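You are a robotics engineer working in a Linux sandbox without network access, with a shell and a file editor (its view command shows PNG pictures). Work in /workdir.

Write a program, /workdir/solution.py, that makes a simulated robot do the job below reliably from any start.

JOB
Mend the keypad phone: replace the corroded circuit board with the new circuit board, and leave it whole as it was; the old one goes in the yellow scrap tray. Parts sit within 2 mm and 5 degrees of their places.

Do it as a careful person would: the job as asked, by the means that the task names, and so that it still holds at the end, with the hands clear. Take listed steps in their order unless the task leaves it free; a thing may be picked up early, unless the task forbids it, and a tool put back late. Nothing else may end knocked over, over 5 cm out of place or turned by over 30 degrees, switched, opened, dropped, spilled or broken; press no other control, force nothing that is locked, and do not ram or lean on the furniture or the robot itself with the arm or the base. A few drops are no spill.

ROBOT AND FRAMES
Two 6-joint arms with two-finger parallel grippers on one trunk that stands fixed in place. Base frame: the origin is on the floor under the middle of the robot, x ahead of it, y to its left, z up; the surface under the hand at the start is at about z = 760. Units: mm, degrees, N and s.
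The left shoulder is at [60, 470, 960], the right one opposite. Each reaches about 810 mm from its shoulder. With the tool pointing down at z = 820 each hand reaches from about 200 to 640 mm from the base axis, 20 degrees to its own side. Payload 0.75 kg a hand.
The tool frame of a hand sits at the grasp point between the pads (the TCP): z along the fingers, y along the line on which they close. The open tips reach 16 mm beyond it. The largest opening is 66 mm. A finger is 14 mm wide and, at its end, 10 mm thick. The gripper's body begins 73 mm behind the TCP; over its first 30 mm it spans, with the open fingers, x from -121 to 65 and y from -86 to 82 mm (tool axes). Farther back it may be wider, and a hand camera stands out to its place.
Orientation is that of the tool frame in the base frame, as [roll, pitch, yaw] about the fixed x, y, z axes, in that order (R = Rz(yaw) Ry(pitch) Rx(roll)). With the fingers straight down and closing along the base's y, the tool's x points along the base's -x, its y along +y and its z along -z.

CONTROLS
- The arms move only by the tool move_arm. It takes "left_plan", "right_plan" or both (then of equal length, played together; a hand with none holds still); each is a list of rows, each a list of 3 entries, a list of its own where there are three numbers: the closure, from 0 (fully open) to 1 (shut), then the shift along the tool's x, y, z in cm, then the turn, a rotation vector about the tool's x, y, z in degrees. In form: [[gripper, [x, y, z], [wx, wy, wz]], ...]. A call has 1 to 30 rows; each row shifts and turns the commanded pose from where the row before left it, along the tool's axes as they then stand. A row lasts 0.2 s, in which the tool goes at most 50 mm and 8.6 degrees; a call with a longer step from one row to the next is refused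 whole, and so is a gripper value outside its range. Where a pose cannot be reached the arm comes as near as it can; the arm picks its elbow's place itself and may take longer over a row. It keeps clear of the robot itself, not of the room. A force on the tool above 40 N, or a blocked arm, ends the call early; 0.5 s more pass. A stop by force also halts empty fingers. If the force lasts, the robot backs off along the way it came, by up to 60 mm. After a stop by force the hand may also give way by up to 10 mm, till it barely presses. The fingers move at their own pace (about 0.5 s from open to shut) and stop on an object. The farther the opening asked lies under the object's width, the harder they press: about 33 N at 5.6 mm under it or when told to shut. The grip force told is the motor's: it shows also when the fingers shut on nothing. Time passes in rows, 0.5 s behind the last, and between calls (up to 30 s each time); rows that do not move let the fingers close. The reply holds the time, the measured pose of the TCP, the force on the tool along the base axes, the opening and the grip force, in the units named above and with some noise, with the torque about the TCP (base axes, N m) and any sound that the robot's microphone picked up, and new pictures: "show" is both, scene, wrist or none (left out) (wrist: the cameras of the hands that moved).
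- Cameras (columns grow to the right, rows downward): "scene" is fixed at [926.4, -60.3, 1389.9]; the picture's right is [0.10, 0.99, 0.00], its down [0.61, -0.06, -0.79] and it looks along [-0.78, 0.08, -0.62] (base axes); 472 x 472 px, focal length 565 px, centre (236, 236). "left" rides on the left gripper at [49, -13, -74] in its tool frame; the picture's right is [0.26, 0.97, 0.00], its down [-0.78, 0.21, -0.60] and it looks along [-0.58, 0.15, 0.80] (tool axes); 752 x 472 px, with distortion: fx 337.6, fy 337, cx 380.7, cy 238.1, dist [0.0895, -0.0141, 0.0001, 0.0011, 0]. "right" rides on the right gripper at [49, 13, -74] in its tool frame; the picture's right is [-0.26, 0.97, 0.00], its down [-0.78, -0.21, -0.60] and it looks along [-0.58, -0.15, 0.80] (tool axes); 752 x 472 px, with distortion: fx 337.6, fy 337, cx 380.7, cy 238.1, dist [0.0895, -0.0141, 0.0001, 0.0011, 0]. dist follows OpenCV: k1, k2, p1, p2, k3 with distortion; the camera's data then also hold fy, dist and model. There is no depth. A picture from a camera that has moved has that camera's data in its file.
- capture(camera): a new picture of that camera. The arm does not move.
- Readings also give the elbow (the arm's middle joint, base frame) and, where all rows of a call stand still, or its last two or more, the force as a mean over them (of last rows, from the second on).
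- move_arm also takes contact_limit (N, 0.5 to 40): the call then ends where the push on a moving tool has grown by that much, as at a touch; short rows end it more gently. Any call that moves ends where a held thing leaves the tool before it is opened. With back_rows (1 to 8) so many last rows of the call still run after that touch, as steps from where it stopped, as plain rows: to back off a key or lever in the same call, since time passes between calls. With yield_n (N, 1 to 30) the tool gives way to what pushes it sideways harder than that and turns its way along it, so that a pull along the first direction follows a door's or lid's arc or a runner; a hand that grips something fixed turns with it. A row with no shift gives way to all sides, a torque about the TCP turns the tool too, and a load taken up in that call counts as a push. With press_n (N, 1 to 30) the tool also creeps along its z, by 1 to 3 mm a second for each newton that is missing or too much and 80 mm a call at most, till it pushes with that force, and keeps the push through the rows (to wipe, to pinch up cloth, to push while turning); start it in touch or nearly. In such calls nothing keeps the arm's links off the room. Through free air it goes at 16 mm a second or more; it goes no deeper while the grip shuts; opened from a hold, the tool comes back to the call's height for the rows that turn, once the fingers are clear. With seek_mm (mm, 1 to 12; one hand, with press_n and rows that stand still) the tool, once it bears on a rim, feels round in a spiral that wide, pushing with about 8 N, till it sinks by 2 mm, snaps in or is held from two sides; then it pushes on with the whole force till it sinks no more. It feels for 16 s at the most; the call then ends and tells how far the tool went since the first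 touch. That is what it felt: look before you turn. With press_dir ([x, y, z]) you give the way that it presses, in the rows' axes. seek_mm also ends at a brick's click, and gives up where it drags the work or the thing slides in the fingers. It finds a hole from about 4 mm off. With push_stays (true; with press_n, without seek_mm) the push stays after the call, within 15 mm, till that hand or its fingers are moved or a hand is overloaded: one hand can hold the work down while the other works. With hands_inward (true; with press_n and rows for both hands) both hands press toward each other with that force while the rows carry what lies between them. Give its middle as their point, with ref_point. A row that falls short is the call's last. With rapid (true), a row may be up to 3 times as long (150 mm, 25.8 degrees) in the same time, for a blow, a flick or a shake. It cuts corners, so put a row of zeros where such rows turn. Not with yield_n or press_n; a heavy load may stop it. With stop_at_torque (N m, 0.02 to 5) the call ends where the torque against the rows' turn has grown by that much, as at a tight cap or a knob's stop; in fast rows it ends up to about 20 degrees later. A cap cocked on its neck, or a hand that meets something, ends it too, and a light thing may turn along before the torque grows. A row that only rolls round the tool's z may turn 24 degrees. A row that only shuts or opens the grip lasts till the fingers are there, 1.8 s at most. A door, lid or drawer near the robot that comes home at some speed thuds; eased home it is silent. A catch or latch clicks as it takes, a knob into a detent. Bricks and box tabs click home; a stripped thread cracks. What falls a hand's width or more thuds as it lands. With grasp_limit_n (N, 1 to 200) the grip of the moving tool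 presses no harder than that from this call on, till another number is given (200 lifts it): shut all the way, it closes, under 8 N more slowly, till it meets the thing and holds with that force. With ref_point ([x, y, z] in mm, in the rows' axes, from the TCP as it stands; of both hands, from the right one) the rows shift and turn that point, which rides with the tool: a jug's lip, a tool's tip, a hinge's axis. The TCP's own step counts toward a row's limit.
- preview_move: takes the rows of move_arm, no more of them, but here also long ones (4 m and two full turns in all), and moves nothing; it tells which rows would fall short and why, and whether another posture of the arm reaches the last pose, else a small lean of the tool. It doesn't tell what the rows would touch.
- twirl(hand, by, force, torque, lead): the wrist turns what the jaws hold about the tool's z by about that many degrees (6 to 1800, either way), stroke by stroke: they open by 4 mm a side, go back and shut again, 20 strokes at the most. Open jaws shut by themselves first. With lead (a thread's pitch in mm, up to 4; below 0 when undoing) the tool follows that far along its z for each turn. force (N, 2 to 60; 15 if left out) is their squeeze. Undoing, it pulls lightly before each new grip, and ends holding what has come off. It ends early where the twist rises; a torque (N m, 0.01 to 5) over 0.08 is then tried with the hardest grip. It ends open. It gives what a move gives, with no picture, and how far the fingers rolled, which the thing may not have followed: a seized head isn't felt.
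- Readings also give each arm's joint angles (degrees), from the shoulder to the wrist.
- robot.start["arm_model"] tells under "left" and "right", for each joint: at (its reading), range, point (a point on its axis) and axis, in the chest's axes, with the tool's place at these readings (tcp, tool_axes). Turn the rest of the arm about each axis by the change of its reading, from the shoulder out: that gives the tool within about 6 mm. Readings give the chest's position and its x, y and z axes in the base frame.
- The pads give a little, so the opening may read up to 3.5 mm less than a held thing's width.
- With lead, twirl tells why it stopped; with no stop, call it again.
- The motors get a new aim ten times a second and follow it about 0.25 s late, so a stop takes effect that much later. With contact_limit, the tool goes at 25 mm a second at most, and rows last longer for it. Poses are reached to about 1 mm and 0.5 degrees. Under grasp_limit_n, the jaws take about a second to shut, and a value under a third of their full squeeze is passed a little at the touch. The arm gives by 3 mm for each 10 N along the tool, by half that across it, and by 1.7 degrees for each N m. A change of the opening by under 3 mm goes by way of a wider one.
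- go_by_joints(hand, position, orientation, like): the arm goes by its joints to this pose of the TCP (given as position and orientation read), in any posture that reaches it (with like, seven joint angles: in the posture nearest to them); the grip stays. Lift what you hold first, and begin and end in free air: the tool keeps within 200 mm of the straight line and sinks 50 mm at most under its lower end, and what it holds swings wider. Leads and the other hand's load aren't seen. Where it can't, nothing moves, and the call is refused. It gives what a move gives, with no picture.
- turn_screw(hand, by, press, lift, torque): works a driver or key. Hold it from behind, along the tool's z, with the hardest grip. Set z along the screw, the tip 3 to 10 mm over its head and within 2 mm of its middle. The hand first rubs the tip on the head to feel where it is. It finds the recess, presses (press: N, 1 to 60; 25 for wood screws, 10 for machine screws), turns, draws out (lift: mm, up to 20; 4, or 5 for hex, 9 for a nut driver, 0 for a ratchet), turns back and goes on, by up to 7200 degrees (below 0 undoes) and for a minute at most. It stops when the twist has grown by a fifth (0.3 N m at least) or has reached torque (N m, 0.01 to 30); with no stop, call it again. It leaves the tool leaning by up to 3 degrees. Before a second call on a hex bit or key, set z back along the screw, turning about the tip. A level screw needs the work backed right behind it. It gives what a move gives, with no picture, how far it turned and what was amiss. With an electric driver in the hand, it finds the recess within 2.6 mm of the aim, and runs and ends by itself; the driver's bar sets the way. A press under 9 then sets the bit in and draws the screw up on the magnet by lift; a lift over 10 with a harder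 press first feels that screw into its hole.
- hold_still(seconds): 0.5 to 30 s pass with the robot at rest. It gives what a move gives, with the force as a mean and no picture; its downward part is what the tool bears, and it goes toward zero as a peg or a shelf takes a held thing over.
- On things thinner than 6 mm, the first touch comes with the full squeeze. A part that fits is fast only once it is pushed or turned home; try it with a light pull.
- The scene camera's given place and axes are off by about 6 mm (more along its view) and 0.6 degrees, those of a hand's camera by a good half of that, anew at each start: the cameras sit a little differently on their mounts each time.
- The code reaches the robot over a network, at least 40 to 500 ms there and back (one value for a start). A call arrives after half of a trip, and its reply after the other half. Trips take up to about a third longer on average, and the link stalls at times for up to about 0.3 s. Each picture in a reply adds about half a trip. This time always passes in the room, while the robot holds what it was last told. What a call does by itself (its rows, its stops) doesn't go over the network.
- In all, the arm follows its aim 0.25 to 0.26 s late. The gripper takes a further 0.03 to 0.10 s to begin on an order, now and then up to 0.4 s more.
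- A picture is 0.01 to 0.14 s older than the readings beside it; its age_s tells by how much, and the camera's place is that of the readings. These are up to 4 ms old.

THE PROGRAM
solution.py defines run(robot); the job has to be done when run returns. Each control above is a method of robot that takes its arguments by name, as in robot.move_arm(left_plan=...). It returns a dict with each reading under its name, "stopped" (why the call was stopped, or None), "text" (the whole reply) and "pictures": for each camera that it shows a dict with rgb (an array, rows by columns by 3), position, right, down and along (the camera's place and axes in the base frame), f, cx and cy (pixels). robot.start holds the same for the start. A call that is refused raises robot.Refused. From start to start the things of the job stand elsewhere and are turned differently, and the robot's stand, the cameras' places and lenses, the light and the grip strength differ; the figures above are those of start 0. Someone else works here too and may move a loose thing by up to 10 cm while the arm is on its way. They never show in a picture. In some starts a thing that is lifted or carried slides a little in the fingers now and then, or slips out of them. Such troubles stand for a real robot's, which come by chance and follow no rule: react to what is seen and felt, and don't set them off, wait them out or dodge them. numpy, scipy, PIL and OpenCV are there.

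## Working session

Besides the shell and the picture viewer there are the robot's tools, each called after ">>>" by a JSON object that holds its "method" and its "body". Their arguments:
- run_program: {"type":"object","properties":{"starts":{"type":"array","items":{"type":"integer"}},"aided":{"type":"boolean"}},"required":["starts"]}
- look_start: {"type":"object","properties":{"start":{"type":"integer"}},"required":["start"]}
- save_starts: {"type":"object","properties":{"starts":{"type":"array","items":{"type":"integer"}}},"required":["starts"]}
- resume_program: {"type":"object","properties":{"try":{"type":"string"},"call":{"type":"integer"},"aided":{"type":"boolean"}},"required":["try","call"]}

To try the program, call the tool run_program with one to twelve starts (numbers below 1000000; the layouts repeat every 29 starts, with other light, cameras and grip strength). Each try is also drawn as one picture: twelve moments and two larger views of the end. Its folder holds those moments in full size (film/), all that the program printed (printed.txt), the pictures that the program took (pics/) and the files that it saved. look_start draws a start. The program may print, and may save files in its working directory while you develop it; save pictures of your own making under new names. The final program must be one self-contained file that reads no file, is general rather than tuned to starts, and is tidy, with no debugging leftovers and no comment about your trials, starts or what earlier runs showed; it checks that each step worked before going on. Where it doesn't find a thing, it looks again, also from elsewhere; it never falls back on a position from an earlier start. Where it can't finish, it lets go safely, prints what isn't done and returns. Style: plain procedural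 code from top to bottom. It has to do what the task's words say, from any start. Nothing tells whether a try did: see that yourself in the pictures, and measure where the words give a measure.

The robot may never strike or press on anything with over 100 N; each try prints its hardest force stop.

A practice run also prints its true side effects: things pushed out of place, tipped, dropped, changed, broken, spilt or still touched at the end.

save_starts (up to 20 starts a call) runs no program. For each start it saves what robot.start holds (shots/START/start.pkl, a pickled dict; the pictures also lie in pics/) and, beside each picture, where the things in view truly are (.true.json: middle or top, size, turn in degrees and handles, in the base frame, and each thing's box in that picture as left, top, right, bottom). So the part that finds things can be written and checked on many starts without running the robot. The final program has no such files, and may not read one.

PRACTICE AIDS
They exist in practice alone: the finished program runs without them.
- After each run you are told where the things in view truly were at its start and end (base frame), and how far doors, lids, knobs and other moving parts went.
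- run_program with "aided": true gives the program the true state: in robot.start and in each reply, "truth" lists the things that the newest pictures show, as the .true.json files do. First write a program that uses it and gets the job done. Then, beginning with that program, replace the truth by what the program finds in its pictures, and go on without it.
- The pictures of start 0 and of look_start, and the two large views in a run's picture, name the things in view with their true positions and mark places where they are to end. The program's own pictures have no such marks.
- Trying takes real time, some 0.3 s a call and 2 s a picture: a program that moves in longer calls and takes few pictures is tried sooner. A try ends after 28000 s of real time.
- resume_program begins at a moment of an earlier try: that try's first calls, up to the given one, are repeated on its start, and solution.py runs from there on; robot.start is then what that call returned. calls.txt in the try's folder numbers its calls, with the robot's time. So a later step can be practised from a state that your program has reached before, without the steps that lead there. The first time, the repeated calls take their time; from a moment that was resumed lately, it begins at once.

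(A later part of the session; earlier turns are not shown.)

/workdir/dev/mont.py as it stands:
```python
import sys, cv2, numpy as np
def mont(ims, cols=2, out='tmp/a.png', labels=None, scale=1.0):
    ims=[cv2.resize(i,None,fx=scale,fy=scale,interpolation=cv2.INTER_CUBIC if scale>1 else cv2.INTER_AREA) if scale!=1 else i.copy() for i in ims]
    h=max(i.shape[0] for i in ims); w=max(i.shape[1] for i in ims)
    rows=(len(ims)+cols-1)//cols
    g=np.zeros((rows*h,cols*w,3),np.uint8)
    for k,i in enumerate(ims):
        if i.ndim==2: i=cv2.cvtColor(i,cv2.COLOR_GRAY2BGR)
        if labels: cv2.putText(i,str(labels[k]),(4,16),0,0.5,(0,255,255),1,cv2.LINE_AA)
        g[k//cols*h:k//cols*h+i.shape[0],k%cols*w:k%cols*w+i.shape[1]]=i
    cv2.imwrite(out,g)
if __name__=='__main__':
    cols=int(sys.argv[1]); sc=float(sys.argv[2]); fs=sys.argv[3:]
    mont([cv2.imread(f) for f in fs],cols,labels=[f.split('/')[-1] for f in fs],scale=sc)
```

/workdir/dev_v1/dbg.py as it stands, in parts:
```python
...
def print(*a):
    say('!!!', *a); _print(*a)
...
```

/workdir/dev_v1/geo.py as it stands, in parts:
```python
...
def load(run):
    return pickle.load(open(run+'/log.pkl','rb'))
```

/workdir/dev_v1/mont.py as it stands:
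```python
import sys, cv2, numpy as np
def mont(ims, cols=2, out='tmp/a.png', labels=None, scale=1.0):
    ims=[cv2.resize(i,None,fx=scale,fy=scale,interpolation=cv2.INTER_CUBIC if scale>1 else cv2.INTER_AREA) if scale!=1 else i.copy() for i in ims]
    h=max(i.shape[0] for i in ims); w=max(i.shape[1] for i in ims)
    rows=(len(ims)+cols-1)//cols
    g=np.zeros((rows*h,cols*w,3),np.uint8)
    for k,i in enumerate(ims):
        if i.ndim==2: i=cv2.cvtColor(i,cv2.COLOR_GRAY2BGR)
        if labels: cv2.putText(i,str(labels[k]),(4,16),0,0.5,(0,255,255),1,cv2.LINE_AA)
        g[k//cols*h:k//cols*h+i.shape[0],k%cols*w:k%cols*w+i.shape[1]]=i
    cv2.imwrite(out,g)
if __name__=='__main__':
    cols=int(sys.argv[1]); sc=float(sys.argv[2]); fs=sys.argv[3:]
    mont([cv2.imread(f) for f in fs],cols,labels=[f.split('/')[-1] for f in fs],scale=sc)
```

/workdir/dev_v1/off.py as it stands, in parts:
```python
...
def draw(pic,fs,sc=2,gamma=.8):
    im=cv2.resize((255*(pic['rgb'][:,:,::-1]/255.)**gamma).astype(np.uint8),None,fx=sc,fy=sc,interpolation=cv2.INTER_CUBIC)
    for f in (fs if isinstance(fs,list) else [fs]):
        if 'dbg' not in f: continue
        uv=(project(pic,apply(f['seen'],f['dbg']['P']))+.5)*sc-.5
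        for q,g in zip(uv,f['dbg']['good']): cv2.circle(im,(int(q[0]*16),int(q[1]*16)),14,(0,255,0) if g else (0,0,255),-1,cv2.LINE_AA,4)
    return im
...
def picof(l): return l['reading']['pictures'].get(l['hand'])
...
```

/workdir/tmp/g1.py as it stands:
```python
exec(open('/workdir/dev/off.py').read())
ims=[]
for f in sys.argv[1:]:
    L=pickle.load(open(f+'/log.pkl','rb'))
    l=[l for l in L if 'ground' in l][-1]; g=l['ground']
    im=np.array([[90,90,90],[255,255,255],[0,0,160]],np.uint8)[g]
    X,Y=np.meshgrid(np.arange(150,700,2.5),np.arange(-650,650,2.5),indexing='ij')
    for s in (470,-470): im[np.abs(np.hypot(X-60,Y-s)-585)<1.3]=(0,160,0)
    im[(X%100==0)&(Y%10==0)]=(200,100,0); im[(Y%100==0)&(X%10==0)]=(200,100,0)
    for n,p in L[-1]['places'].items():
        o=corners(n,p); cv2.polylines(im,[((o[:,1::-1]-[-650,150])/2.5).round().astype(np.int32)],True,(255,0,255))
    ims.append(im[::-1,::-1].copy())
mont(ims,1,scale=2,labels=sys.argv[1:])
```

```bash
cd /workdir; sed -i "s#class R: start=.*#class R: start=pickle.load(open('runs/023_start6/log.pkl','rb'))[0]['reading']#" tmp/t1.py; python tmp/t1.py
```

```text
cover right [ 460.  -302.5  760.     0.     0.     0. ] 0.0011995202 1.7794818878173828
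battery right [ 327.5 -145.   760.     0.     0.   -90. ] -1.2644219e-16 1.2583603858947754
frame right [ 520.  -427.5  760.     0.     0.     0. ] 0.07636945 1.124640941619873
left None [322.5 -20.  760.    0.    0.  -90. ]
523 91 60 left 180 20 [  8.   -0.   21.8  37.4  -0.  176.1] [320. -45. 760.   0.   0.  90.]
523 91 50 left 180 20 [  8.   -0.   21.8  37.4  -0.  176.1] [320. -45. 760.   0.   0.  90.]
560 91 0 left 0 0 [ -8.    0.   21.8   0.  -24.    0. ] [320. -45. 760.   0.   0. -90.]
560 120 -40 left 0 0 [ -3.9   0.   21.4   0.  -12.    0. ] [325.  -12.5 760.    0.    0.    0. ]
600 150 60 the battery is out of reach
600 150 0 left 0 0 [ -3.9   0.   21.4   0.  -12.    0. ] [325.  -12.5 760.    0.    0.    0. ]
```

View /workdir/tmp/a.png

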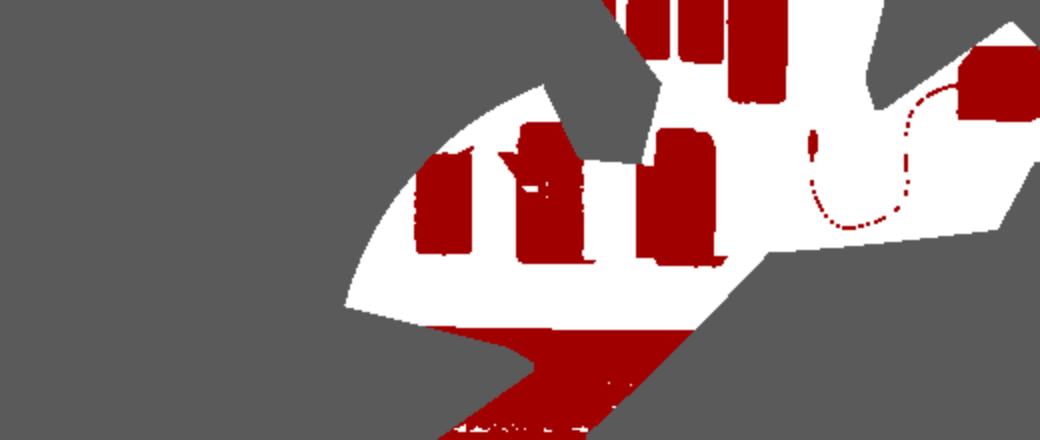

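```bash
cd /workdir; python - <<'E'
import json,glob
for s in range(29):
    T={}
    for f in glob.glob(f'shots/{s}/**/*.true.json',recursive=True):
        d=json.load(open(f)); d=d if isinstance(d,list) else d.get('things',d)
        for t in d:
            if 'centre' in t: T[t['name']]=t
    h,b,r=[T.get(n,{}) for n in('keypad phone holder','new circuit board','board rest')]
    print(s,h.get('centre',[0,0])[:2],b.get('centre'),b.get('yaw'),r.get('centre',[0,0])[:2],end=' | ' if s%2==0 else '\n')
E
```

```text
0 [350.0, -50.0] [463.0, 187.0, 765.0] 151.0 [431.0, 101.0] | 1 [350.0, 50.0] [396.0, 181.0, 769.0] -37.0 [327.0, 171.0]
2 [350.0, 50.0] [318.0, 139.0, 763.0] -88.0 [350.0, 195.0] | 3 [350.0, 50.0] [366.0, 192.0, 772.0] 136.0 [409.0, 217.0]
4 [350.0, 50.0] [444.0, 224.0, 769.0] -42.0 [443.0, 170.0] | 5 [450.0, -50.0] [472.0, 174.0, 768.0] 139.0 [425.0, 102.0]
6 [450.0, -50.0] [532.0, 204.0, 763.0] -91.0 [450.0, 95.0] | 7 [350.0, 50.0] [344.0, 179.0, 765.0] 91.0 [436.0, 218.0]
8 [350.0, 50.0] [358.0, 191.0, 770.0] 53.0 [424.0, 179.0] | 9 [450.0, -50.0] [375.0, 188.0, 763.0] 92.0 [450.0, 95.0]
10 [350.0, 50.0] [375.0, 186.0, 767.0] -149.0 [440.0, 202.0] | 11 [450.0, 50.0] [490.0, 194.0, 769.0] -80.0 [570.0, 224.0]
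12 [350.0, 50.0] [398.0, 184.0, 772.0] -126.0 [354.0, 213.0] | 13 [350.0, 0.0] [460.0, 101.0, 774.0] -97.0 [430.0, 106.0]
14 [450.0, -50.0] [374.0, 153.0, 763.0] -62.0 [450.0, 95.0] | 15 [400.0, 50.0] [485.0, 156.0, 765.0] -84.0 [389.0, 184.0]
16 [450.0, 50.0] [436.0, 197.0, 770.0] 12.0 [492.0, 196.0] | 17 [450.0, -50.0] [426.0, 156.0, 768.0] -83.0 [505.0, 123.0]
18 [350.0, 50.0] [413.0, 207.0, 769.0] 85.0 [370.0, 245.0] | 19 [450.0, 50.0] [524.0, 162.0, 768.0] -73.0 [430.0, 183.0]
20 [450.0, -50.0] [462.0, 180.0, 769.0] 19.0 [525.0, 133.0] | 21 [450.0, -50.0] [397.0, 169.0, 765.0] -161.0 [450.0, 95.0]
22 [450.0, -50.0] [453.0, 107.0, 771.0] -142.0 [481.0, 134.0] | 23 [450.0, -50.0] [451.0, 209.0, 763.0] 109.0 [450.0, 95.0]
24 [350.0, 50.0] [442.0, 239.0, 765.0] 90.0 [432.0, 191.0] | 25 [400.0, 50.0] [385.0, 235.0, 769.0] 27.0 [447.0, 185.0]
26 [350.0, 0.0] [435.0, 167.0, 765.0] -146.0 [350.0, 145.0] | 27 [350.0, 0.0] [449.0, 185.0, 769.0] 140.0 [426.0, 130.0]
28 [350.0, -50.0] [333.0, 112.0, 772.0] -141.0 [291.0, 95.0] | 
```

>>> {"method": "run_program", "body": {"starts": [6,16,13,28]}}

```text
start 6: the program ran to its end; ended at 767 s after 200 calls; force stops 0; side effects: wk scrap was pushed out of place; picture: runs/028_start6/film.png
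truly, at the start (base frame, mm): new circuit board middle [532.0, 204.0, 763.0], turned -91.0 degrees; inner frame middle [450.0, -50.0, 792.0], turned -90.0 degrees; blue back cover middle [450.0, -50.0, 798.0], turned -90.0 degrees; yellow scrap tray top [450.0, -215.0, 764.0], turned -90.0 degrees; yellow scrap tray middle [450.0, -215.0, 771.0], turned -90.0 degrees; board rest middle [450.0, 95.0, 765.0], turned -90.0 degrees; keypad phone holder middle [450.0, -50.0, 774.0], turned -90.0 degrees; charging plug middle [523.0, -380.0, 763.0], turned -90.0 degrees; charging cable middle [491.0, -463.0, 763.0]; phone with a flat battery middle [650.0, -310.0, 764.0], turned 90.0 degrees; spare battery middle [665.0, -240.0, 763.0], turned -90.0 degrees; spare battery middle [665.0, -175.0, 763.0], turned -90.0 degrees; spare battery middle [665.0, -110.0, 763.0], turned -90.0 degrees
truly, at the end (base frame, mm): new circuit board middle [450.0, -50.0, 789.0], turned -89.0 degrees; keypad phone battery middle [380.0, -131.0, 764.0], turned -93.0 degrees; inner frame middle [450.0, -50.0, 792.0], turned -90.0 degrees; blue back cover middle [446.0, -307.0, 765.0], turned -89.0 degrees; corroded circuit board middle [313.0, -76.0, 769.0], turned 11.0 degrees; yellow scrap tray top [329.0, -60.0, 769.0], turned 11.0 degrees; charging plug middle [523.0, -380.0, 763.0], turned -90.0 degrees; charging cable middle [491.0, -463.0, 763.0]; yellow scrap tray middle [328.0, -60.0, 776.0], turned 11.0 degrees; board rest middle [450.0, 95.0, 765.0], turned -90.0 degrees; keypad phone holder middle [450.0, -50.0, 774.0], turned -89.0 degrees; phone with a flat battery middle [650.0, -310.0, 764.0], turned 90.0 degrees
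truly, parts that move: warming plate key slides from 0 (shut) to 2 (open) mm: -0 at the start, -0 to -0 on the way, -0 at the end
the right hand was stopped: stopped in row 4 (right hand): the held thing left the tool; the commanded pose is now the measured one
the new board is not where it was
the battery is not where it was
the fingers missed the battery
the battery has slipped
the battery is not where it was
the battery is not where it was
the battery is not where it was
the battery is not where it was
the battery is not where it was
the battery is not where it was
the battery is not where it was
the battery is not where it was
the battery is not where it was
the battery is not where it was
the battery is not where it was
the battery could not be moved to its place
Not done: fit the new board and close the phone

start 16: the program ran to its end; ended at 257 s after 70 calls; force stops 0; side effects: none; picture: runs/028_start16/film.png
truly, at the start (base frame, mm): new circuit board middle [436.0, 197.0, 770.0], turned 12.0 degrees; inner frame middle [450.0, 50.0, 792.0], turned -90.0 degrees; blue back cover middle [450.0, 50.0, 798.0], turned -90.0 degrees; yellow scrap tray top [450.0, -115.0, 764.0], turned -90.0 degrees; board rest middle [492.0, 196.0, 765.0], turned -66.0 degrees; keypad phone holder middle [450.0, 50.0, 774.0], turned -90.0 degrees; yellow scrap tray middle [450.0, -115.0, 771.0], turned -90.0 degrees; charging plug middle [523.0, -280.0, 763.0], turned -90.0 degrees; charging cable middle [491.0, -363.0, 763.0]
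truly, at the end (base frame, mm): new circuit board middle [436.0, 197.0, 770.0], turned 12.0 degrees; keypad phone battery middle [368.0, 158.0, 764.0], turned -97.0 degrees; blue back cover middle [455.0, 325.0, 765.0], turned -97.0 degrees; corroded circuit board middle [450.0, 49.0, 789.0], turned -90.0 degrees; yellow scrap tray top [450.0, -115.0, 764.0], turned -90.0 degrees; charging cable middle [491.0, -363.0, 763.0]; charging plug middle [523.0, -280.0, 763.0], turned -90.0 degrees; board rest middle [492.0, 196.0, 765.0], turned -66.0 degrees; yellow scrap tray middle [450.0, -115.0, 771.0], turned -90.0 degrees; keypad phone holder middle [450.0, 49.0, 774.0], turned -90.0 degrees; bench charger middle [590.0, -510.0, 777.0], turned -90.0 degrees
there is no room on the table for the old board
there is no room on the table for the old board
there is no room on the table for the old board
there is no room on the table for the old board
there is no room on the table for the old board
there is no room on the table for the old board
there is no room on the table for the old board
there is no room on the table for the old board
there is no room on the table for the old board
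there is no room on the table for the old board
there is no room on the table for the old board
there is no room on the table for the old board
there is no room on the table for the old board
there is no room on the table for the old board
the old board could not be moved to its place
Not done: put the old board in the tray; fit the new board and close the phone

start 13: the program ran to its end; ended at 499 s after 161 calls; force stops 0; side effects: none; picture: runs/028_start13/film.png
truly, at the start (base frame, mm): new circuit board middle [460.0, 101.0, 774.0], turned -97.0 degrees; inner frame middle [350.0, 0.0, 792.0], turned -90.0 degrees; blue back cover middle [350.0, 0.0, 798.0], turned -90.0 degrees; yellow scrap tray top [350.0, -165.0, 764.0], turned -90.0 degrees; keypad phone holder middle [350.0, 0.0, 774.0], turned -90.0 degrees; board rest middle [430.0, 106.0, 765.0], turned -87.0 degrees; yellow scrap tray middle [350.0, -165.0, 771.0], turned -90.0 degrees; charging plug middle [423.0, -330.0, 763.0], turned -90.0 degrees; spare battery middle [565.0, -125.0, 763.0], turned -90.0 degrees; spare battery middle [565.0, -190.0, 763.0], turned -90.0 degrees; spare battery middle [565.0, -60.0, 763.0], turned -90.0 degrees; phone with a flat battery middle [550.0, -260.0, 764.0], turned 90.0 degrees; charging cable middle [391.0, -413.0, 763.0]
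truly, at the end (base frame, mm): inner frame middle [350.0, 0.0, 792.0], turned -90.0 degrees; blue back cover middle [350.0, 0.0, 798.0], turned -90.0 degrees; corroded circuit board middle [350.0, -161.0, 767.0], turned -90.0 degrees; yellow scrap tray top [350.0, -164.0, 764.0], turned -90.0 degrees; charging cable middle [391.0, -413.0, 763.0]; charging plug middle [423.0, -330.0, 763.0], turned -90.0 degrees; yellow scrap tray middle [350.0, -164.0, 771.0], turned -90.0 degrees; board rest middle [430.0, 106.0, 765.0], turned -87.0 degrees; phone with a flat battery middle [550.0, -260.0, 764.0], turned 90.0 degrees; bench charger middle [490.0, -560.0, 777.0], turned -90.0 degrees; spare battery middle [565.0, -190.0, 763.0], turned -90.0 degrees; keypad phone holder middle [350.0, 0.0, 774.0], turned -90.0 degrees; warming plate key middle [610.0, -490.0, 788.0], slid to -0.0 (shut 0.0, open 2.0); spare battery middle [565.0, -125.0, 763.0], turned -90.0 degrees
truly, parts that move: warming plate key slides from 0 (shut) to 2 (open) mm: -0 at the start, -0 to -0 on the way, -0 at the end; long tweezers leg turns from 0 (shut) to 3 (open) degrees: -0 at the start, -0 to -0 on the way, -0 at the end
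The phone is mended and the old board is in the tray.

start 28: the program ran to its end; ended at 594 s after 143 calls; force stops 1, the hardest at 40 N; side effects: none; picture: runs/028_start28/film.png
truly, at the start (base frame, mm): new circuit board middle [333.0, 112.0, 772.0], turned -141.0 degrees; inner frame middle [350.0, -50.0, 792.0], turned -90.0 degrees; blue back cover middle [350.0, -50.0, 798.0], turned -90.0 degrees; yellow scrap tray top [350.0, -215.0, 764.0], turned -90.0 degrees; yellow scrap tray middle [350.0, -215.0, 771.0], turned -90.0 degrees; board rest middle [291.0, 95.0, 765.0], turned -59.0 degrees; charging plug middle [423.0, -380.0, 763.0], turned -90.0 degrees; keypad phone holder middle [350.0, -50.0, 774.0], turned -90.0 degrees; phone with a flat battery middle [550.0, -310.0, 764.0], turned 90.0 degrees; spare battery middle [565.0, -240.0, 763.0], turned -90.0 degrees; spare battery middle [565.0, -175.0, 763.0], turned -90.0 degrees; charging cable middle [391.0, -463.0, 763.0]; spare battery middle [565.0, -110.0, 763.0], turned -90.0 degrees
truly, at the end (base frame, mm): new circuit board middle [333.0, 112.0, 772.0], turned -141.0 degrees; keypad phone battery middle [461.0, -132.0, 764.0], turned -120.0 degrees; inner frame middle [433.0, -428.0, 765.0], turned -89.0 degrees; blue back cover middle [396.0, -320.0, 765.0], turned -90.0 degrees; corroded circuit board middle [351.0, -212.0, 767.0], turned -88.0 degrees; yellow scrap tray top [352.0, -210.0, 764.0], turned -89.0 degrees; yellow scrap tray middle [352.0, -210.0, 771.0], turned -89.0 degrees; charging plug middle [423.0, -380.0, 763.0], turned -90.0 degrees; charging cable middle [391.0, -463.0, 763.0]; board rest middle [291.0, 95.0, 765.0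], turned -59.0 degrees; phone with a flat battery middle [550.0, -310.0, 764.0], turned 90.0 degrees; keypad phone holder middle [350.0, -50.0, 774.0], turned -90.0 degrees; spare battery middle [565.0, -240.0, 763.0], turned -90.0 degrees; spare battery middle [565.0, -175.0, 763.0], turned -90.0 degrees; bench charger middle [490.0, -610.0, 777.0], turned -90.0 degrees; spare battery middle [565.0, -110.0, 763.0], turned -90.0 degrees
truly, parts that move: warming plate key slides from 0 (shut) to 2 (open) mm: -0 at the start, -0 to -0 on the way, -0 at the end; short tweezers leg turns from 0 (shut) to 3 (open) degrees: -0 at the start, -0 to -0 on the way, -0 at the end
the tray is not where it was
the new board is not where it was
the new board is not where it was
the new board is not where it was
the new board is not where it was
the new board is not where it was
the new board is not where it was
the new board is not where it was
the new board is not where it was
the new board is not where it was
the new board is not where it was
the new board is not where it was
the new board is not where it was
the new board is not where it was
the new board is not where it was
the new board could not be moved to its place
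Not done: fit the new board and close the phone
```

```bash
cd /workdir; cat runs/028*/printed.txt
```

```text
The phone is mended and the old board is in the tray.
there is no room on the table for the old board
there is no room on the table for the old board
there is no room on the table for the old board
there is no room on the table for the old board
there is no room on the table for the old board
there is no room on the table for the old board
there is no room on the table for the old board
there is no room on the table for the old board
there is no room on the table for the old board
there is no room on the table for the old board
there is no room on the table for the old board
there is no room on the table for the old board
there is no room on the table for the old board
there is no room on the table for the old board
the old board could not be moved to its place
Not done: put the old board in the tray; fit the new board and close the phone
the tray is not where it was
the new board is not where it was
the new board is not where it was
the new board is not where it was
the new board is not where it was
the new board is not where it was
the new board is not where it was
the new board is not where it was
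the new board is not where it was
the new board is not where it was
the new board is not where it was
the new board is not where it was
the new board is not where it was
the new board is not where it was
the new board is not where it was
the new board could not be moved to its place
Not done: fit the new board and close the phone
the right hand was stopped: stopped in row 4 (right hand): the held thing left the tool; the commanded pose is now the measured one
the new board is not where it was
the battery is not where it was
the fingers missed the battery
the battery has slipped
the battery is not where it was
the battery is not where it was
the battery is not where it was
the battery is not where it was
the battery is not where it was
the battery is not where it was
the battery is not where it was
the battery is not where it was
the battery is not where it was
the battery is not where it was
the battery is not where it was
the battery could not be moved to its place
Not done: fit the new board and close the phone
```

```bash
cd /workdir; grep -v "take[0-9]\|seat[0-9]" runs/028_start6/trace.txt | cut -c1-175 | sed -n '1,125p'
```

```text
mount left [ 0.5 -1.8 -8.  -0.   0.1 -0. ] [0.  0.1 0.4]
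mount right [ 2.1 -3.7 -1.4  0.2 -0.   0.2] [0.1 0.2 0.6]
find holder None  hol m1.22 0.97/0.84 [445.4 -44.  756.5   0.3   0.5  -0.4]
find tray None  tra m1.15 0.91/0.80 [ 453.5 -206.4  760.6    0.     1.5   -0.9]
find new board None  new m1.19 0.95/0.84 [554.8 201.5 784.3  -0.6  -1.4  -1.6]
PLAN cover aside right 0 0 0 table 6.1
  0   42 r adjust [412.  -70.1 930.    1.2   0.   45.2] F [3. 2. 1.] o 65.8   hol 0.94/0.84 [ 0.8 -0.5  0.7  1.2 -1.   3. ]
  1   45 r adjust [422.3 -70.2 868.5   0.1   0.4  48.1] F [ 2.  2. -1.] o 65.8   hol 0.93/0.76 [ 0.5 -0.5  0.6  1.6 -0.9  2.7]
  2   51 r survey [ 282.9 -201.9 1003.7    0.1   -0.1   49.8] F [1. 2. 1.] o 65.8   
  3   55 r survey [ 395.1 -328.9 1002.     0.4   -0.4   23.1] F [0. 0. 0.] o 65.8   
  4   61 r look   [-32.2  -1.7  84.3  -0.5   0.3   0.2] F [1. 2. 0.] o 65.8   hol 0.94/0.85 cover moved 0 slope 0.0
  7   70 r grip   [443.2 -44.2 811.6  -0.3   0.3  -0.3] F [1. 3. 0.] o 52.3   
    heard: pop, pop 73
  8   73 r lift   [441.5 -46.2 820.7  -0.7   0.7  -0.3] F [4. 4. 0.] o 52.3   cov 0.92/0.86 [-1.8  0.  -2.2 -0.   0.2  0.1]
spot [ 445.  -302.5] 0.0
  9   81 r lower  [ 0.   1.7  2.7  0.6 -0.1 -0.1] F [0. 0. 2.] o 52.3 stopped in row 10   cov 0.92/0.82 
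 10   87 r look   [-36.6   2.7  54.6   0.   -0.3  -0.2] F [ 1.  1. -1.] o 64.4   cov 0.94/0.86 tra 0.77/0.71 cov 0.94/0.86 cover moved 1 slope 0.3
PLAN battery aside right 0 0 0 table 5.3
 11   93 r survey [ 298.8 -184.2  999.5   -0.2   -0.2   49.7] F [ 0. -1.  0.] o 64.4   
 12   98 r look   [-20.4   0.4  81.8  -0.8  -0.2   0.3] F [0. 0. 0.] o 50.5   hol 0.90/0.93 battery moved 0 slope 0.0
    heard: snap 106
 15  106 r grip   [428.3 -43.6 813.8   0.3   0.   -0.7] F [2. 3. 2.] o 39.3   
 16  109 r lift   [428.6 -43.2 828.2   0.4   0.   -0.8] F [ 3.  2. -1.] o 39.3   bat 0.90/0.87 [-0.5 -0.1 -1.   0.1  0.4 -0.8]
spot [ 332.5 -147.5] -90.0
 17  117 r lower  [-0.2  0.   2.1  0.3  0.5 -0.3] F [1. 0. 1.] o 39.3 stopped in row 9 (  bat 0.91/0.87 
 18  123 r look   [-19.3   1.4  55.5  -0.2  -0.3   0.3] F [0. 0. 0.] o 49.8   bat 0.88/0.95 battery moved 1 slope 0.1
PLAN frame aside right -18 0 0 table 5.3
 19  130 r survey [ 471.6 -436.6  998.     0.1    0.5    4.6] F [0. 0. 1.] o 66.3   
 20  136 r look   [-35.4  -0.1  79.2  -0.5   0.5  -0.2] F [1. 1. 0.] o 63.1   hol 0.96/0.89 frame moved 0 slope 0.0
 23  144 r grip   [428.1 -44.  808.5   0.1   0.1  -0.4] F [1. 1. 0.] o 50.8   
!!! the right hand was stopped: stopped in row 4 (right hand): the held thing left the tool; the commanded pose is now the measured one
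 24  151 r survey [410.  -83.9 996.4  -0.1   0.3  47.8] F [-1. -1. -1.] o 65.9   
find frame [446.3 -42.9]  fra m0.95 0.89/0.74 [444.4 -41.9 786.7   0.7   1.8   0.7]
find frame None  fra m0.96 0.86/0.85 [455.  -43.6 788.3   0.1  -0.6   0.3]
 25  166 r survey [327.4 -87.1 998.7   0.   -0.2  55.3] F [2. 3. 0.] o 65.9   
find frame [356.3 -42.9]  fra m0.96 0.88/0.75 [441.7 -45.6 788.4  -0.2   0.6   0.1]
PLAN frame aside right 0 0 0 table 29.2
 26  178 r survey [ 464.9 -433.8 1000.5    0.7    0.     5.8] F [1. 0. 0.] o 65.9   
 27  184 r look   [-26.2   1.4  54.6  -1.    0.    0.3] F [-2. -2. -1.] o 62.9   fra 0.95/0.89 frame moved 28 slope 0.5
    heard: pop 191
 30  191 r grip   [447.5 -43.1 805.7   0.3   0.4  -0.1] F [2. 2. 1.] o 51.3   
 31  193 r lift   [446.7 -43.  819.9   0.    0.5   0.1] F [-2. -3. -2.] o 51.3   fra 0.93/0.88 [ 0.8 -0.  -0.4 -0.2  0.3 -0.2]
spot [ 532.5 -425. ] 0.0
 32  203 r lower  [ 1.2  2.7  1.5  0.8 -0.5 -0.1] F [1. 0. 6.] o 51.3 stopped in row 8 (  fra 0.80/0.88 
 33  209 r look   [-34.5   0.3  54.9   0.4   0.6  -0.2] F [-1.  0. -1.] o 63.2   fra 0.78/0.87 frame moved 1 slope 0.8
PLAN old board tray right -20 0 0 direct 1.3
 34  214 r look   [-33.6  -2.6  84.5  -0.9  -0.5  -0.3] F [-3. -4.  0.] o 48.3   hol 0.96/0.80 old board moved 0 slope 0.0
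 38  224 r grip   [426.6 -44.1 802.6   0.    0.   -0.5] F [2. 4. 1.] o 40.8   
 39  227 r lift   [426.7 -44.5 815.5  -0.2   0.   -0.4] F [3. 5. 0.] o 40.8   old 0.81/0.78 [ 0.6  0.  -0.4 -0.1  0.1 -0.3]
 40  231 r tray   [-0.7  3.7 52.1 -0.2  0.  -0.4] F [-1.  0. -1.] o 40.8   old 0.92/0.78 tra 0.89/0.88 
 41  234 r tray   [ 1.6  0.9 35.   0.  -0.2  0.2] F [-1. -1. -1.] o 40.8   old 0.92/0.84 tra 0.87/0.86 
 42  238 r lower  [ 2.6  1.5  1.3  0.1 -0.4  0.2] F [-1.  0.  1.] o 40.8 stopped in row 15   
 43  244 r look   [-34.1  -1.   54.3  -0.5   0.3  -0.4] F [ 0.  1. -1.] o 48.0   old 0.90/0.85 tra 0.92/0.60 old 0.90/0.85 old board moved 1 slope 0.5
PLAN new board seat left -20 0 0 table 5.5
 44  255 l adjust [399.6  32.4 931.2  -1.6   4.1 -57. ] F [-3.  4. -2.] o 66.1   hol 0.90/0.78 [-2.  -2.5  4.7  3.2  0.5 -5.5]
 45  259 l adjust [408.3   5.7 866.    0.1   0.1 -53.1] F [ 0.  1. -2.] o 66.1   hol 0.91/0.79 [-1.9 -3.2  6.3  3.3 -0.7 -5.2]
 46  263 l survey [303.9  26.8 999.2   0.4   0.4 -61.1] F [-1.  0. -1.] o 66.1   
!!! the new board is not where it was
 47  274 l survey [ 505.9  228.9 1001.    -0.3    0.1  -28.5] F [-3.  2. -1.] o 66.2   new 0.45/0.40 
find new board [554.8 201.5]  new m1.23 0.96/0.92 [519.  212.3 756.7  -1.   -0.1  -1.6]
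PLAN new board seat left -20 0 0 table 4.1
 48  283 l survey [ 298.6   29.5 1001.5    0.4   -0.3  -61.5] F [ 1. -2.  0.] o 66.2   
 49  288 l look   [-29.4  -2.7  85.2  -0.7   0.8  -0.1] F [-1.  0.  1.] o 47.7   new 0.94/0.90 res m0.00 0.00/0.00 new board moved 6 slope 0.9
 53  298 l grip   [492.8 217.1 777.1   0.1  -0.6  -1.7] F [ 1. -1.  1.] o 41.1   
 54  300 l lift   [492.  217.9 791.9   0.   -0.4  -1.8] F [ 0.  1. -1.] o 41.1   new 0.84/0.89 [-1.1 -0.2  0.1  0.  -0.1  0.2]
spot [327.5 -20. ] -90.0
 55  309 l lower  [-1.   3.3  0.7  0.5  0.2 -0.1] F [-1.  1.  1.] o 41.1 stopped in row 9 (  new 0.95/0.85 
 56  314 l look   [-32.8   0.5  56.4  -0.4   0.4   0.2] F [-2.  2.  0.] o 48.0   new 0.95/0.89 res m0.00 0.00/0.00 new board moved 2 slope 0.2
PLAN new board seat right -20 0 0 direct 1.5
 57  327 r look   [-40.8   2.4  80.6  -0.1  -0.2  -0.1] F [-2. -4.  0.] o 48.0   new 0.95/0.89 res m0.70 0.71/0.62 new board moved 9 slope 0.4
 62  338 r grip   [333.2  -7.5 777.   -0.1  -0.6 -90.1] F [-2. -3.  1.] o 39.0   
 63  341 r lift   [332.8  -8.9 786.5  -0.8  -0.9 -90. ] F [ 1.  2. -1.] o 39.0   new 0.95/0.85 [-1.3  0.2  1.7  0.   0.2 -0.1]
 67  360 r look   [-31.3  -2.9  57.7   0.2   0.7  -0.1] F [-2. -2.  0.] o 48.1   new 0.85/0.81 res m0.00 0.00/0.00 new board moved 3 slope 0.7
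 68  360 r check  [ 0.2  0.  -0.8 -0.5 -0.6 -0.1] F [-2. -2.  0.] o 48.1   hol 0.94/0.86 new board 0.3 [-0.1 -0.4 -1.5 -1.2]
PLAN frame seat right -18 0 0 direct 0.0
 69  366 r look   [-35.5   3.4  87.    1.7  -0.8   0.2] F [0. 0. 0.] o 62.8   fra 0.79/0.86 frame moved 2 slope 1.1
 72  373 r grip   [ 517.1 -422.6  780.6   -0.6    0.2    0. ] F [0. 0. 0.] o 51.1   
 73  376 r lift   [ 514.9 -422.9  794.3   -0.6    0.6    0. ] F [ 2.  0. -1.] o 51.1   fra 0.91/0.86 [ 1.9  0.  -0.3 -0.9  0.3  0.3]
 76  394 r look   [-34.7  -1.6  55.8  -0.1   0.    0.3] F [3. 4. 0.] o 63.2   fra 0.95/0.88 frame moved 1 slope 0.2
 77  394 r check  [ 0.3 -0.2  0.1 -0.2 -0.3 -0.1] F [3. 4. 0.] o 63.2   hol 0.84/0.90 frame 0.4 [ 0.5  0.3 -0.2 -0. ]
    heard: snap 400
 78  400 r press  [-0.5  1.  -0.5 -0.1 -0.1  0.3] F [5. 5. 4.] o 26.1 stopped in row 9 (  
 79  407 r press  [-1.5 -4.2 -0.6 -0.7  0.8 -0.3] F [-1.  0. -1.] o 26.1 stopped in row 7 (  
 80  414 r press  [-2.  -0.1  0.1 -0.9  0.9  0.3] F [-4. -4. -1.] o 26.1 stopped in row 5 (  
 81  419 r look   [-35.1  -0.6  57.   -0.3   0.3  -0.1] F [ 3.  3. -1.] o 63.2   fra 0.95/0.88 frame moved 1 slope 0.2
 82  419 r check  [-0.1  0.1 -0.8  0.1 -0.2 -0.1] F [ 3.  3. -1.] o 63.2   hol 0.83/0.91 frame 0.2 [-0.6 -0.6 -1.  -1. ]
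PLAN battery seat right 0 0 0 direct 0.0
 83  425 r look   [-21.4   0.1  88.8   0.4   0.1   0.9] F [-1.  0.  0.] o 50.4   bat 0.88/0.94 battery moved 1 slope 0.3
!!! the battery is not where it was
 84  436 r survey [ 294.9 -188.3 1000.5    0.    -0.2   50.1] F [0. 1. 0.] o 66.0   bat 0.11/-0.29 
find battery [ 330.7 -146.6]  bat m1.16 0.89/0.93 [ 342.8 -201.7  765.1   -0.5    2.7  -90.7]
PLAN battery seat right 0 0 0 direct 3.0
 85  449 r look   [-22.9  -3.   87.3   0.3  -0.2   0.4] F [-1.  1.  0.] o 49.9   bat 0.88/0.92 tra 0.84/0.51 bat 0.88/0.92 battery moved 2 slope 0.3
 99  479 r grip   [ 349.7 -199.4  786.9    1.9   -0.2  -90.8] F [ 2.  1. 13.] o 0.1   
!!! the fingers missed the battery
100  488 r survey [ 304.2 -241.  1000.1    0.    -0.1   43.2] F [1. 2. 0.] o 65.9   
find battery [ 345.  -202.1]  bat m1.12 0.90/0.78 [ 336.7 -203.1  766.2   -3.1    2.7  -90.6]
PLAN battery seat right 0 180 0 table 5.0
101  498 r survey [ 302.4 -175.2 1000.     0.     0.    50.6] F [-1. -1.  0.] o 65.9   
102  503 r look   [  22.9   -1.2   93.4    1.4   -0.5 -179.9] F [1. 1. 0.] o 50.2   bat 0.91/0.75 tra 0.88/0.54 bat 0.91/0.83 battery moved 5 slope 1.2
105  516 r grip   [ 337.7 -200.   783.5    0.    -0.8   89.5] F [0. 0. 3.] o 41.6   
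106  519 r lift   [ 337.1 -199.   795.5    0.2   -0.1   89.5] F [ 1.  1. -2.] o 41.6   bat 0.74/0.80 [-0.4  1.6  1.8  0.5 -1.   0.2]
spot [ 370. -130.] 0.0
!!! the battery has slipped
107  533 r survey [ 332.9 -170.3 1003.4    0.3   -0.7   48.1] F [ 0.  0. -1.] o 66.1   
find battery [ 369.2 -128.2]  bat m0.82 0.66/0.58 [ 377.9 -124.9  762.    -1.3    0.7   -4.1]
find battery None  bat m0.97 0.81/0.56 [ 385.4 -122.6  764.2   -0.2   -0.    -3.1]
PLAN battery seat right 0 0 0 direct 0.0
!!! the battery is not where it was
108  553 r survey [ 332.  -167.1 1003.5    0.    -0.1   47.8] F [1. 0. 0.] o 66.0   bat 0.55/0.49 
find battery [ 369.2 -128.2]  bat m0.72 0.60/0.55 [ 373.7 -127.1  774.8   -1.3    9.2   -3.1]
find battery None  bat m0.97 0.81/0.55 [ 385.4 -122.6  764.2   -0.2   -0.1   -3.1]
PLAN battery seat right 0 0 0 direct 0.0
!!! the battery is not where it was
109  574 r survey [ 332.7 -169.   999.8    0.     0.1   47.7] F [ 0.  0. -2.] o 65.9   bat 0.58/0.49 
find battery [ 369.2 -128.2]  bat m0.71 0.73/0.59 [443.9 -34.6 756.9   3.4   7.4   2.6]
find battery None  bat m0.97 0.81/0.56 [ 385.4 -122.6  764.2   -0.2   -0.1   -3.1]
PLAN battery seat right 0 0 0 direct 0.0
!!! the battery is not where it was
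110  595 r survey [ 329.5 -169.4 1000.8    0.     0.1   48. ] F [0. 0. 0.] o 66.2   bat 0.57/0.49 
find battery [ 369.2 -128.2]  bat m0.81 0.64/0.57 [ 378.  -124.5  761.7   -1.     0.7   -4.3]
find battery None  bat m0.97 0.81/0.56 [ 385.4 -122.6  764.1   -0.3   -0.1   -3.1]
PLAN battery seat right 0 0 0 direct 0.0
!!! the battery is not where it was
111  616 r survey [ 329.1 -169.3  998.4    0.    -0.2   47.8] F [-2. -2. -1.] o 66.2   bat 0.57/0.50 
```

```bash
cd /workdir; sed -n '/^ 85 /,/^106 /p' runs/028_start6/trace.txt | cut -c1-130; cat > tmp/v1.py <<'E'
exec(open('/workdir/dev/off.py').read())
L=pickle.load(open('/workdir/runs/%s/log.pkl'%sys.argv[1],'rb'))
ks=[int(a) for a in sys.argv[2:]]
ims=[draw(picof(L[k]),[f for n,f in L[k]['fits']][-3:],sc=1) for k in ks]
mont(ims,2,labels=['%d %s'%(k,L[k]['tag']) for k in ks])
E
python tmp/v1.py 028_start6 85 90 103 104 106 107
```

```text
 85  449 r look   [-22.9  -3.   87.3   0.3  -0.2   0.4] F [-1.  1.  0.] o 49.9   bat 0.88/0.92 tra 0.84/0.51 bat 0.88/0.92 battery
 86  452 r take23 [-0.8 -0.6 26.  -0.1 -0.2  0.1] F [-1.  0.  0.] o 49.9   bat 0.91/0.93 
 87  454 r take0  [-6.5  6.3 15.6  1.6  1.6 -0.3] F [-3. -3. 21.] o 49.5   bat 0.91/0.83 
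 88  457 r take8  [-6.2  6.  15.6  1.6  1.6  0.6] F [ 2.  3. 23.] o 50.5   bat 0.91/0.84 
 89  459 r take8  [-5.8  2.8 15.5  1.1  1.1  0.8] F [ 0.  2. 27.] o 50.0   bat 0.91/0.84 
 90  461 r take8  [ 0.9 -5.5  3.  -0.9 -0.5 -0.3] F [-1.  2. 15.] o 50.1   bat 0.91/0.90 
 91  463 r take8  [ 2.3 -4.4  3.3 -1.  -0.6  0.1] F [-1.  3. 11.] o 50.1   bat 0.91/0.88 
 92  465 r take8  [ 3.4 -3.1  3.8 -0.8 -0.9 -0.4] F [-1.  1.  7.] o 49.9   bat 0.92/0.87 
 93  467 r take8  [ 3.7 -1.1  4.1 -0.8 -0.6 -0.1] F [-1.  1.  6.] o 49.7   bat 0.92/0.90 
 94  469 r take8  [ 3.9 -0.3  4.3 -0.4 -0.6 -0.3] F [0. 2. 4.] o 49.7   bat 0.92/0.82 
 95  471 r take8  [ 3.7 -0.2  4.3 -0.3 -0.6 -0.3] F [ 0. -1.  2.] o 49.7   bat 0.92/0.87 
 96  473 r take8  [ 1.2 -1.   4.9 -0.2 -0.3 -0.2] F [ 1. -1.  0.] o 49.7   bat 0.92/0.89 
 97  475 r take0  [-2.1  1.2  3.9  0.2  0.4  0. ] F [-2. -2.  3.] o 49.8   bat 0.92/0.84 
 98  477 r take0  [-2.5  1.5  2.   0.5  0.3  0.1] F [ 0. -1. 11.] o 50.2   bat 0.92/0.85 
 99  479 r grip   [ 349.7 -199.4  786.9    1.9   -0.2  -90.8] F [ 2.  1. 13.] o 0.1   
!!! the fingers missed the battery
100  488 r survey [ 304.2 -241.  1000.1    0.    -0.1   43.2] F [1. 2. 0.] o 65.9   
find battery [ 345.  -202.1]  bat m1.12 0.90/0.78 [ 336.7 -203.1  766.2   -3.1    2.7  -90.6]
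PLAN battery seat right 0 180 0 table 5.0
101  498 r survey [ 302.4 -175.2 1000.     0.     0.    50.6] F [-1. -1.  0.] o 65.9   
102  503 r look   [  22.9   -1.2   93.4    1.4   -0.5 -179.9] F [1. 1. 0.] o 50.2   bat 0.91/0.75 tra 0.88/0.54 bat 0.91/0.83 batt
103  506 r take23 [-1.5 -1.5 21.6  0.1 -0.5 -0.3] F [-1. -1.  0.] o 50.2   bat 0.80/0.89 
104  509 r take0  [ 1.1  0.   0.7 -0.4 -0.2  0. ] F [1. 1. 1.] o 49.9   bat 0.80/0.89 
105  516 r grip   [ 337.7 -200.   783.5    0.    -0.8   89.5] F [0. 0. 3.] o 41.6   
106  519 r lift   [ 337.1 -199.   795.5    0.2   -0.1   89.5] F [ 1.  1. -2.] o 41.6   bat 0.74/0.80 [-0.4  1.6  1.8  0.5 -1.   0.
```

View /workdir/tmp/a.png

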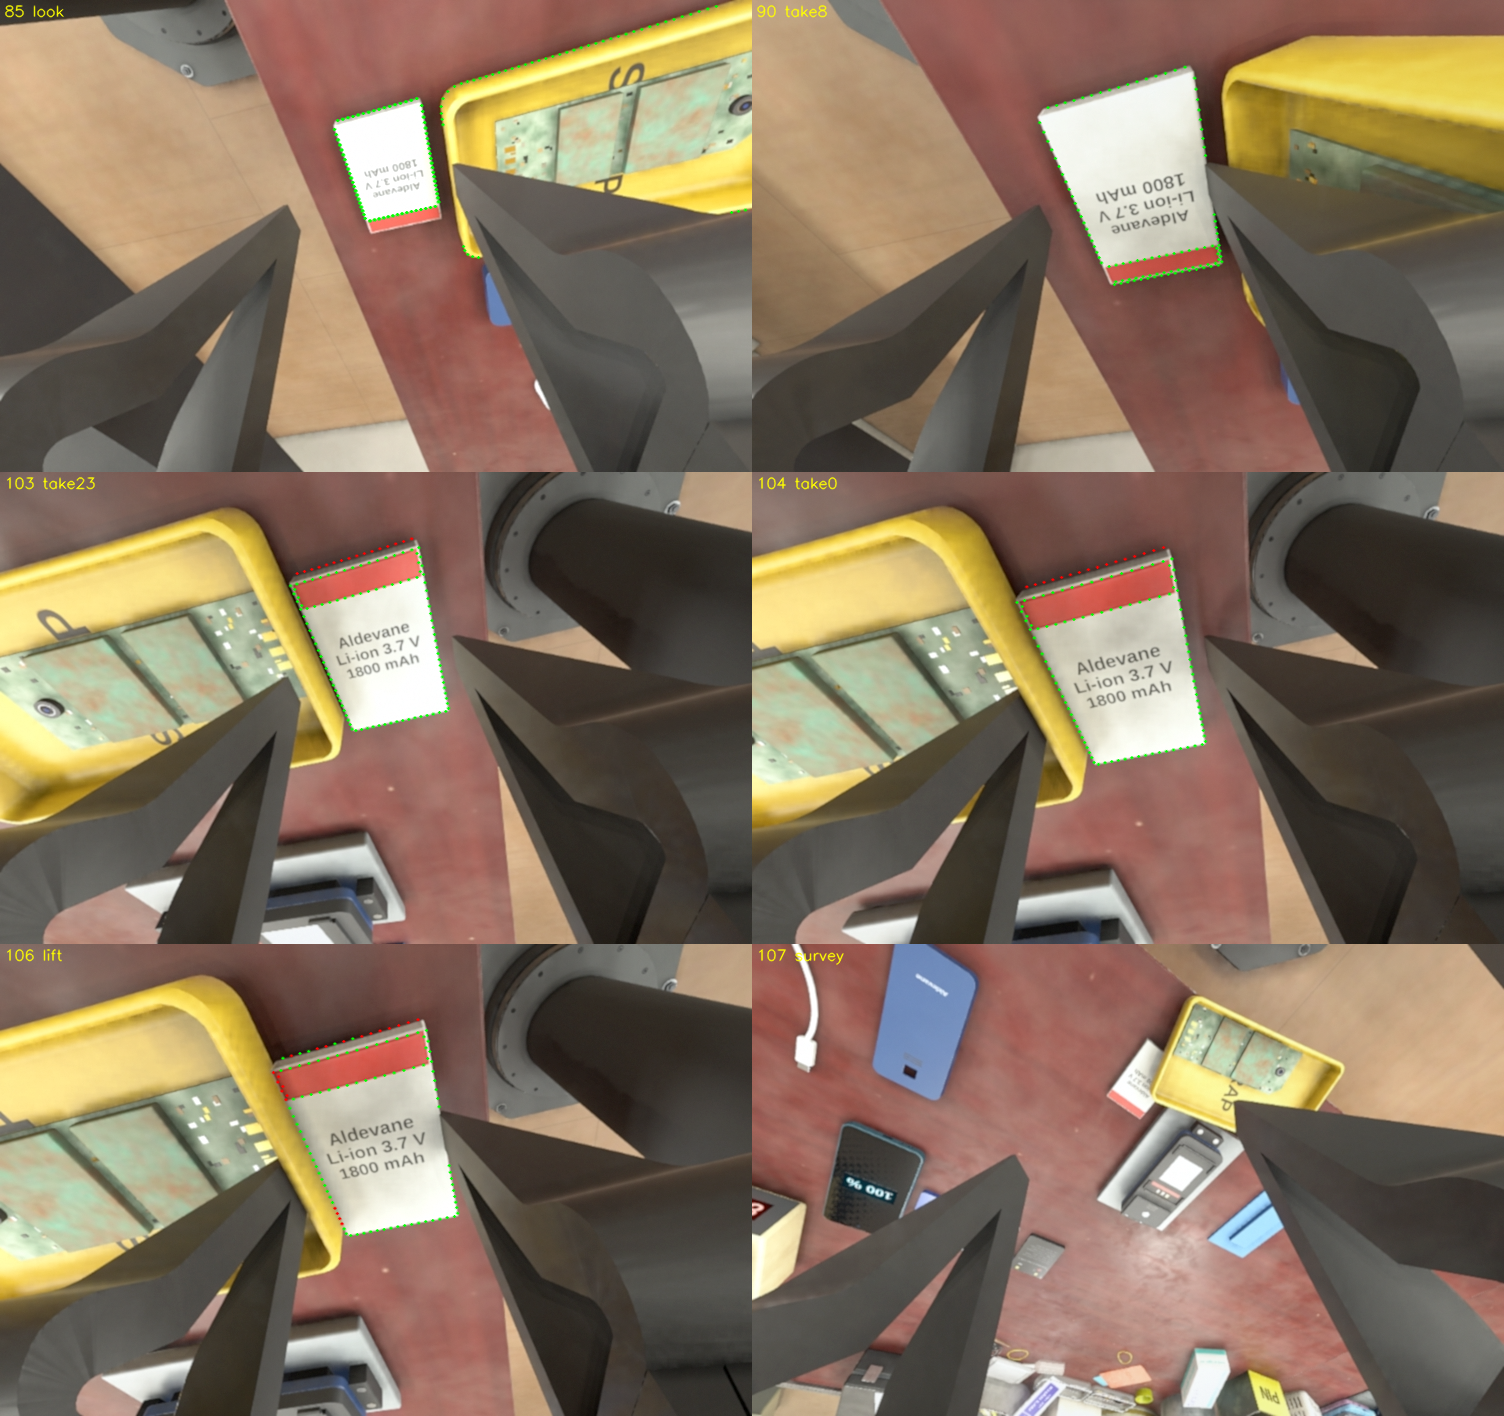

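```bash
cd /workdir; grep -v "take[0-9]\|seat[0-9]" runs/028_start28/trace.txt | cut -c1-175 | sed -n '3,8p;28,62p'; python tmp/g1.py runs/028_start16
```

```text
find holder None  hol m0.24 0.28/-0.06 [ 163.6 -273.8  777.9   -3.8    3.6  -90.3]
  0   30 l survey [ 310.4  209.  1007.1   -0.2    0.   -46.1] F [-1.  1.  0.] o 66.0   
find holder [350. 170.]  hol m0.45 0.42/0.17 [ 586.1 -419.8  765.     0.5   -3.5   90.7]
  1   38 l survey [ 442.7  202.  1001.2   -0.1    0.2  -35.1] F [-1.  0. -1.] o 66.0   
find holder [490. 170.]  hol m0.19 0.13/0.26 [381.   -6.8 757.5   4.3   2.4  93.1]
  2   44 l survey [ 300.1  360.6 1001.3   -0.4   -0.5  -24.3] F [ 1. -1.  0.] o 66.0   
 17  142 r survey [ 426.3 -168.6  996.5   -0.5    0.4   39.4] F [0. 0. 0.] o 64.4   
 18  146 r look   [-20.8  -1.3  82.6  -0.2  -0.5   0.3] F [-1.  1.  0.] o 50.5   hol 0.93/0.92 battery moved 0 slope 0.0
 22  156 r grip   [343.6 -43.9 815.8   0.   -0.1  -0.4] F [0. 0. 0.] o 39.1   
 23  159 r lift   [343.2 -45.1 828.4  -0.3   0.1  -0.4] F [ 0.  0. -1.] o 39.1   bat 0.90/0.86 [ 2.2 -0.3  1.4 -0.4  0.5  0.1]
spot [ 470.  -132.5] -29.999999999999996
 24  166 r lower  [-2.   2.1 -0.1  0.6  0.4 -0.2] F [-2. -2.  1.] o 39.1 stopped in row 9 (  bat 0.91/0.92 
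 25  171 r look   [-21.5  -0.9  51.7  -0.3  -0.1   0.2] F [ 1.  1. -1.] o 49.9   bat 0.88/0.95 battery moved 2 slope 0.3
PLAN frame aside right -18 0 0 table 4.2
 26  178 r survey [ 381.2 -441.7  999.8    0.5   -0.6    5.6] F [3. 1. 1.] o 65.9   
 27  184 r look   [-36.5  -4.7  84.4  -0.7   0.   -0.1] F [-1. -3.  0.] o 62.8   hol 0.96/0.87 frame moved 0 slope 0.0
    heard: pop 193
 30  193 r grip   [338.9 -44.5 806.9  -0.1   0.2  -0.2] F [0. 0. 0.] o 51.4   
 31  195 r lift   [338.5 -45.8 820.8  -0.3   0.2  -0.3] F [ 0.  0. -2.] o 51.4   fra 0.91/0.86 [-1.5 -0.1  1.2 -0.2  0.4 -0.1]
spot [ 447.5 -435. ] 0.0
 32  205 r lower  [-1.3  3.5 -0.6  0.6  0.1  0.3] F [ 0. -1.  1.] o 51.4 stopped in row 10   fra 0.87/0.83 
 33  211 r look   [-35.4   0.2  53.6   0.9   0.8   0.1] F [ 0. -1. -2.] o 63.2   fra 0.82/0.82 frame moved 2 slope 1.1
PLAN old board tray right -20 0 0 direct 0.2
 34  216 r look   [-32.3  -2.1  79.2  -1.   -0.3  -0.3] F [0. 0. 1.] o 48.1   hol 0.94/0.80 old board moved 0 slope 0.0
 40  231 r grip   [339.2 -42.7 805.    0.2  -0.2  -0.2] F [-1.  0.  0.] o 38.9   
 41  233 r lift   [338.8 -43.8 817.1  -0.2  -0.1  -0.2] F [ 1.  0. -1.] o 38.9   old 0.83/0.67 [0.7 0.1 2.6 0.3 0.3 0.3]
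!!! the tray is not where it was
 42  249 r lower  [-1.4 -0.2 -0.8  0.4  0.6  0.1] F [1. 0. 4.] o 38.9 stopped in row 14   old 0.69/0.54 tra 0.48/0.51 
 43  262 r survey [ 308.7 -262.1  999.8    0.     0.1   39.9] F [0. 1. 0.] o 66.0   
find tray [ 353.4 -225.5]  tra m1.12 0.90/0.77 [ 359.9 -209.1  764.8   -0.7   -1.6   -0.8]
PLAN old board tray right -20 0 0 direct 0.0
 44  272 r look   [-30.7  -0.2  83.6  -0.1  -0.3   0. ] F [-1.  0. -1.] o 47.9   old 0.93/0.83 old board moved 3 slope 0.3
 49  284 r grip   [ 255.7 -150.   776.6    0.3    0.1  -90.1] F [0. 1. 0.] o 41.2   
 50  287 r lift   [ 254.5 -151.1  791.2    0.    -0.1  -90.1] F [-1.  1.  0.] o 41.2   old 0.92/0.77 [-2.1  0.1  0.3  0.1 -0.   0.1]
 51  292 r tray   [-3.7 -1.7 51.8 -0.1  0.5 -0.6] F [0. 0. 1.] o 41.2   old 0.92/0.81 tra 0.90/0.85 
 52  294 r tray   [-0.4  1.  34.3 -0.6  0.4 -0.3] F [-1. -2.  0.] o 41.2   old 0.92/0.80 tra 0.86/0.85 
 53  299 r lower  [ 0.4  2.6 -1.5  0.   0.  -0.2] F [-2. -2.  9.] o 41.2 stopped in row 16   
 54  304 r look   [-34.1  -1.3  51.6  -0.6   0.3  -1.7] F [0. 0. 0.] o 48.4   old 0.93/0.81 tra 0.91/0.57 old 0.93/0.81 old board moved 4 slope 0.6
PLAN new board seat left -20 0 0 direct 0.6
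 55  313 l adjust [342.9  -0.7 927.4  -2.    0.7 -59.8] F [ 1. -2.  0.] o 66.0   hol 0.83/0.80 [-1.4 -1.4  2.3  1.9 -1.4 -1.6]
 56  316 l adjust [342.  -14.3 868.5   0.1   0.  -60.1] F [ 1. -2.  0.] o 66.0   hol 0.86/0.80 [-1.4 -1.7  2.9  2.1 -1.9 -1.6]
```

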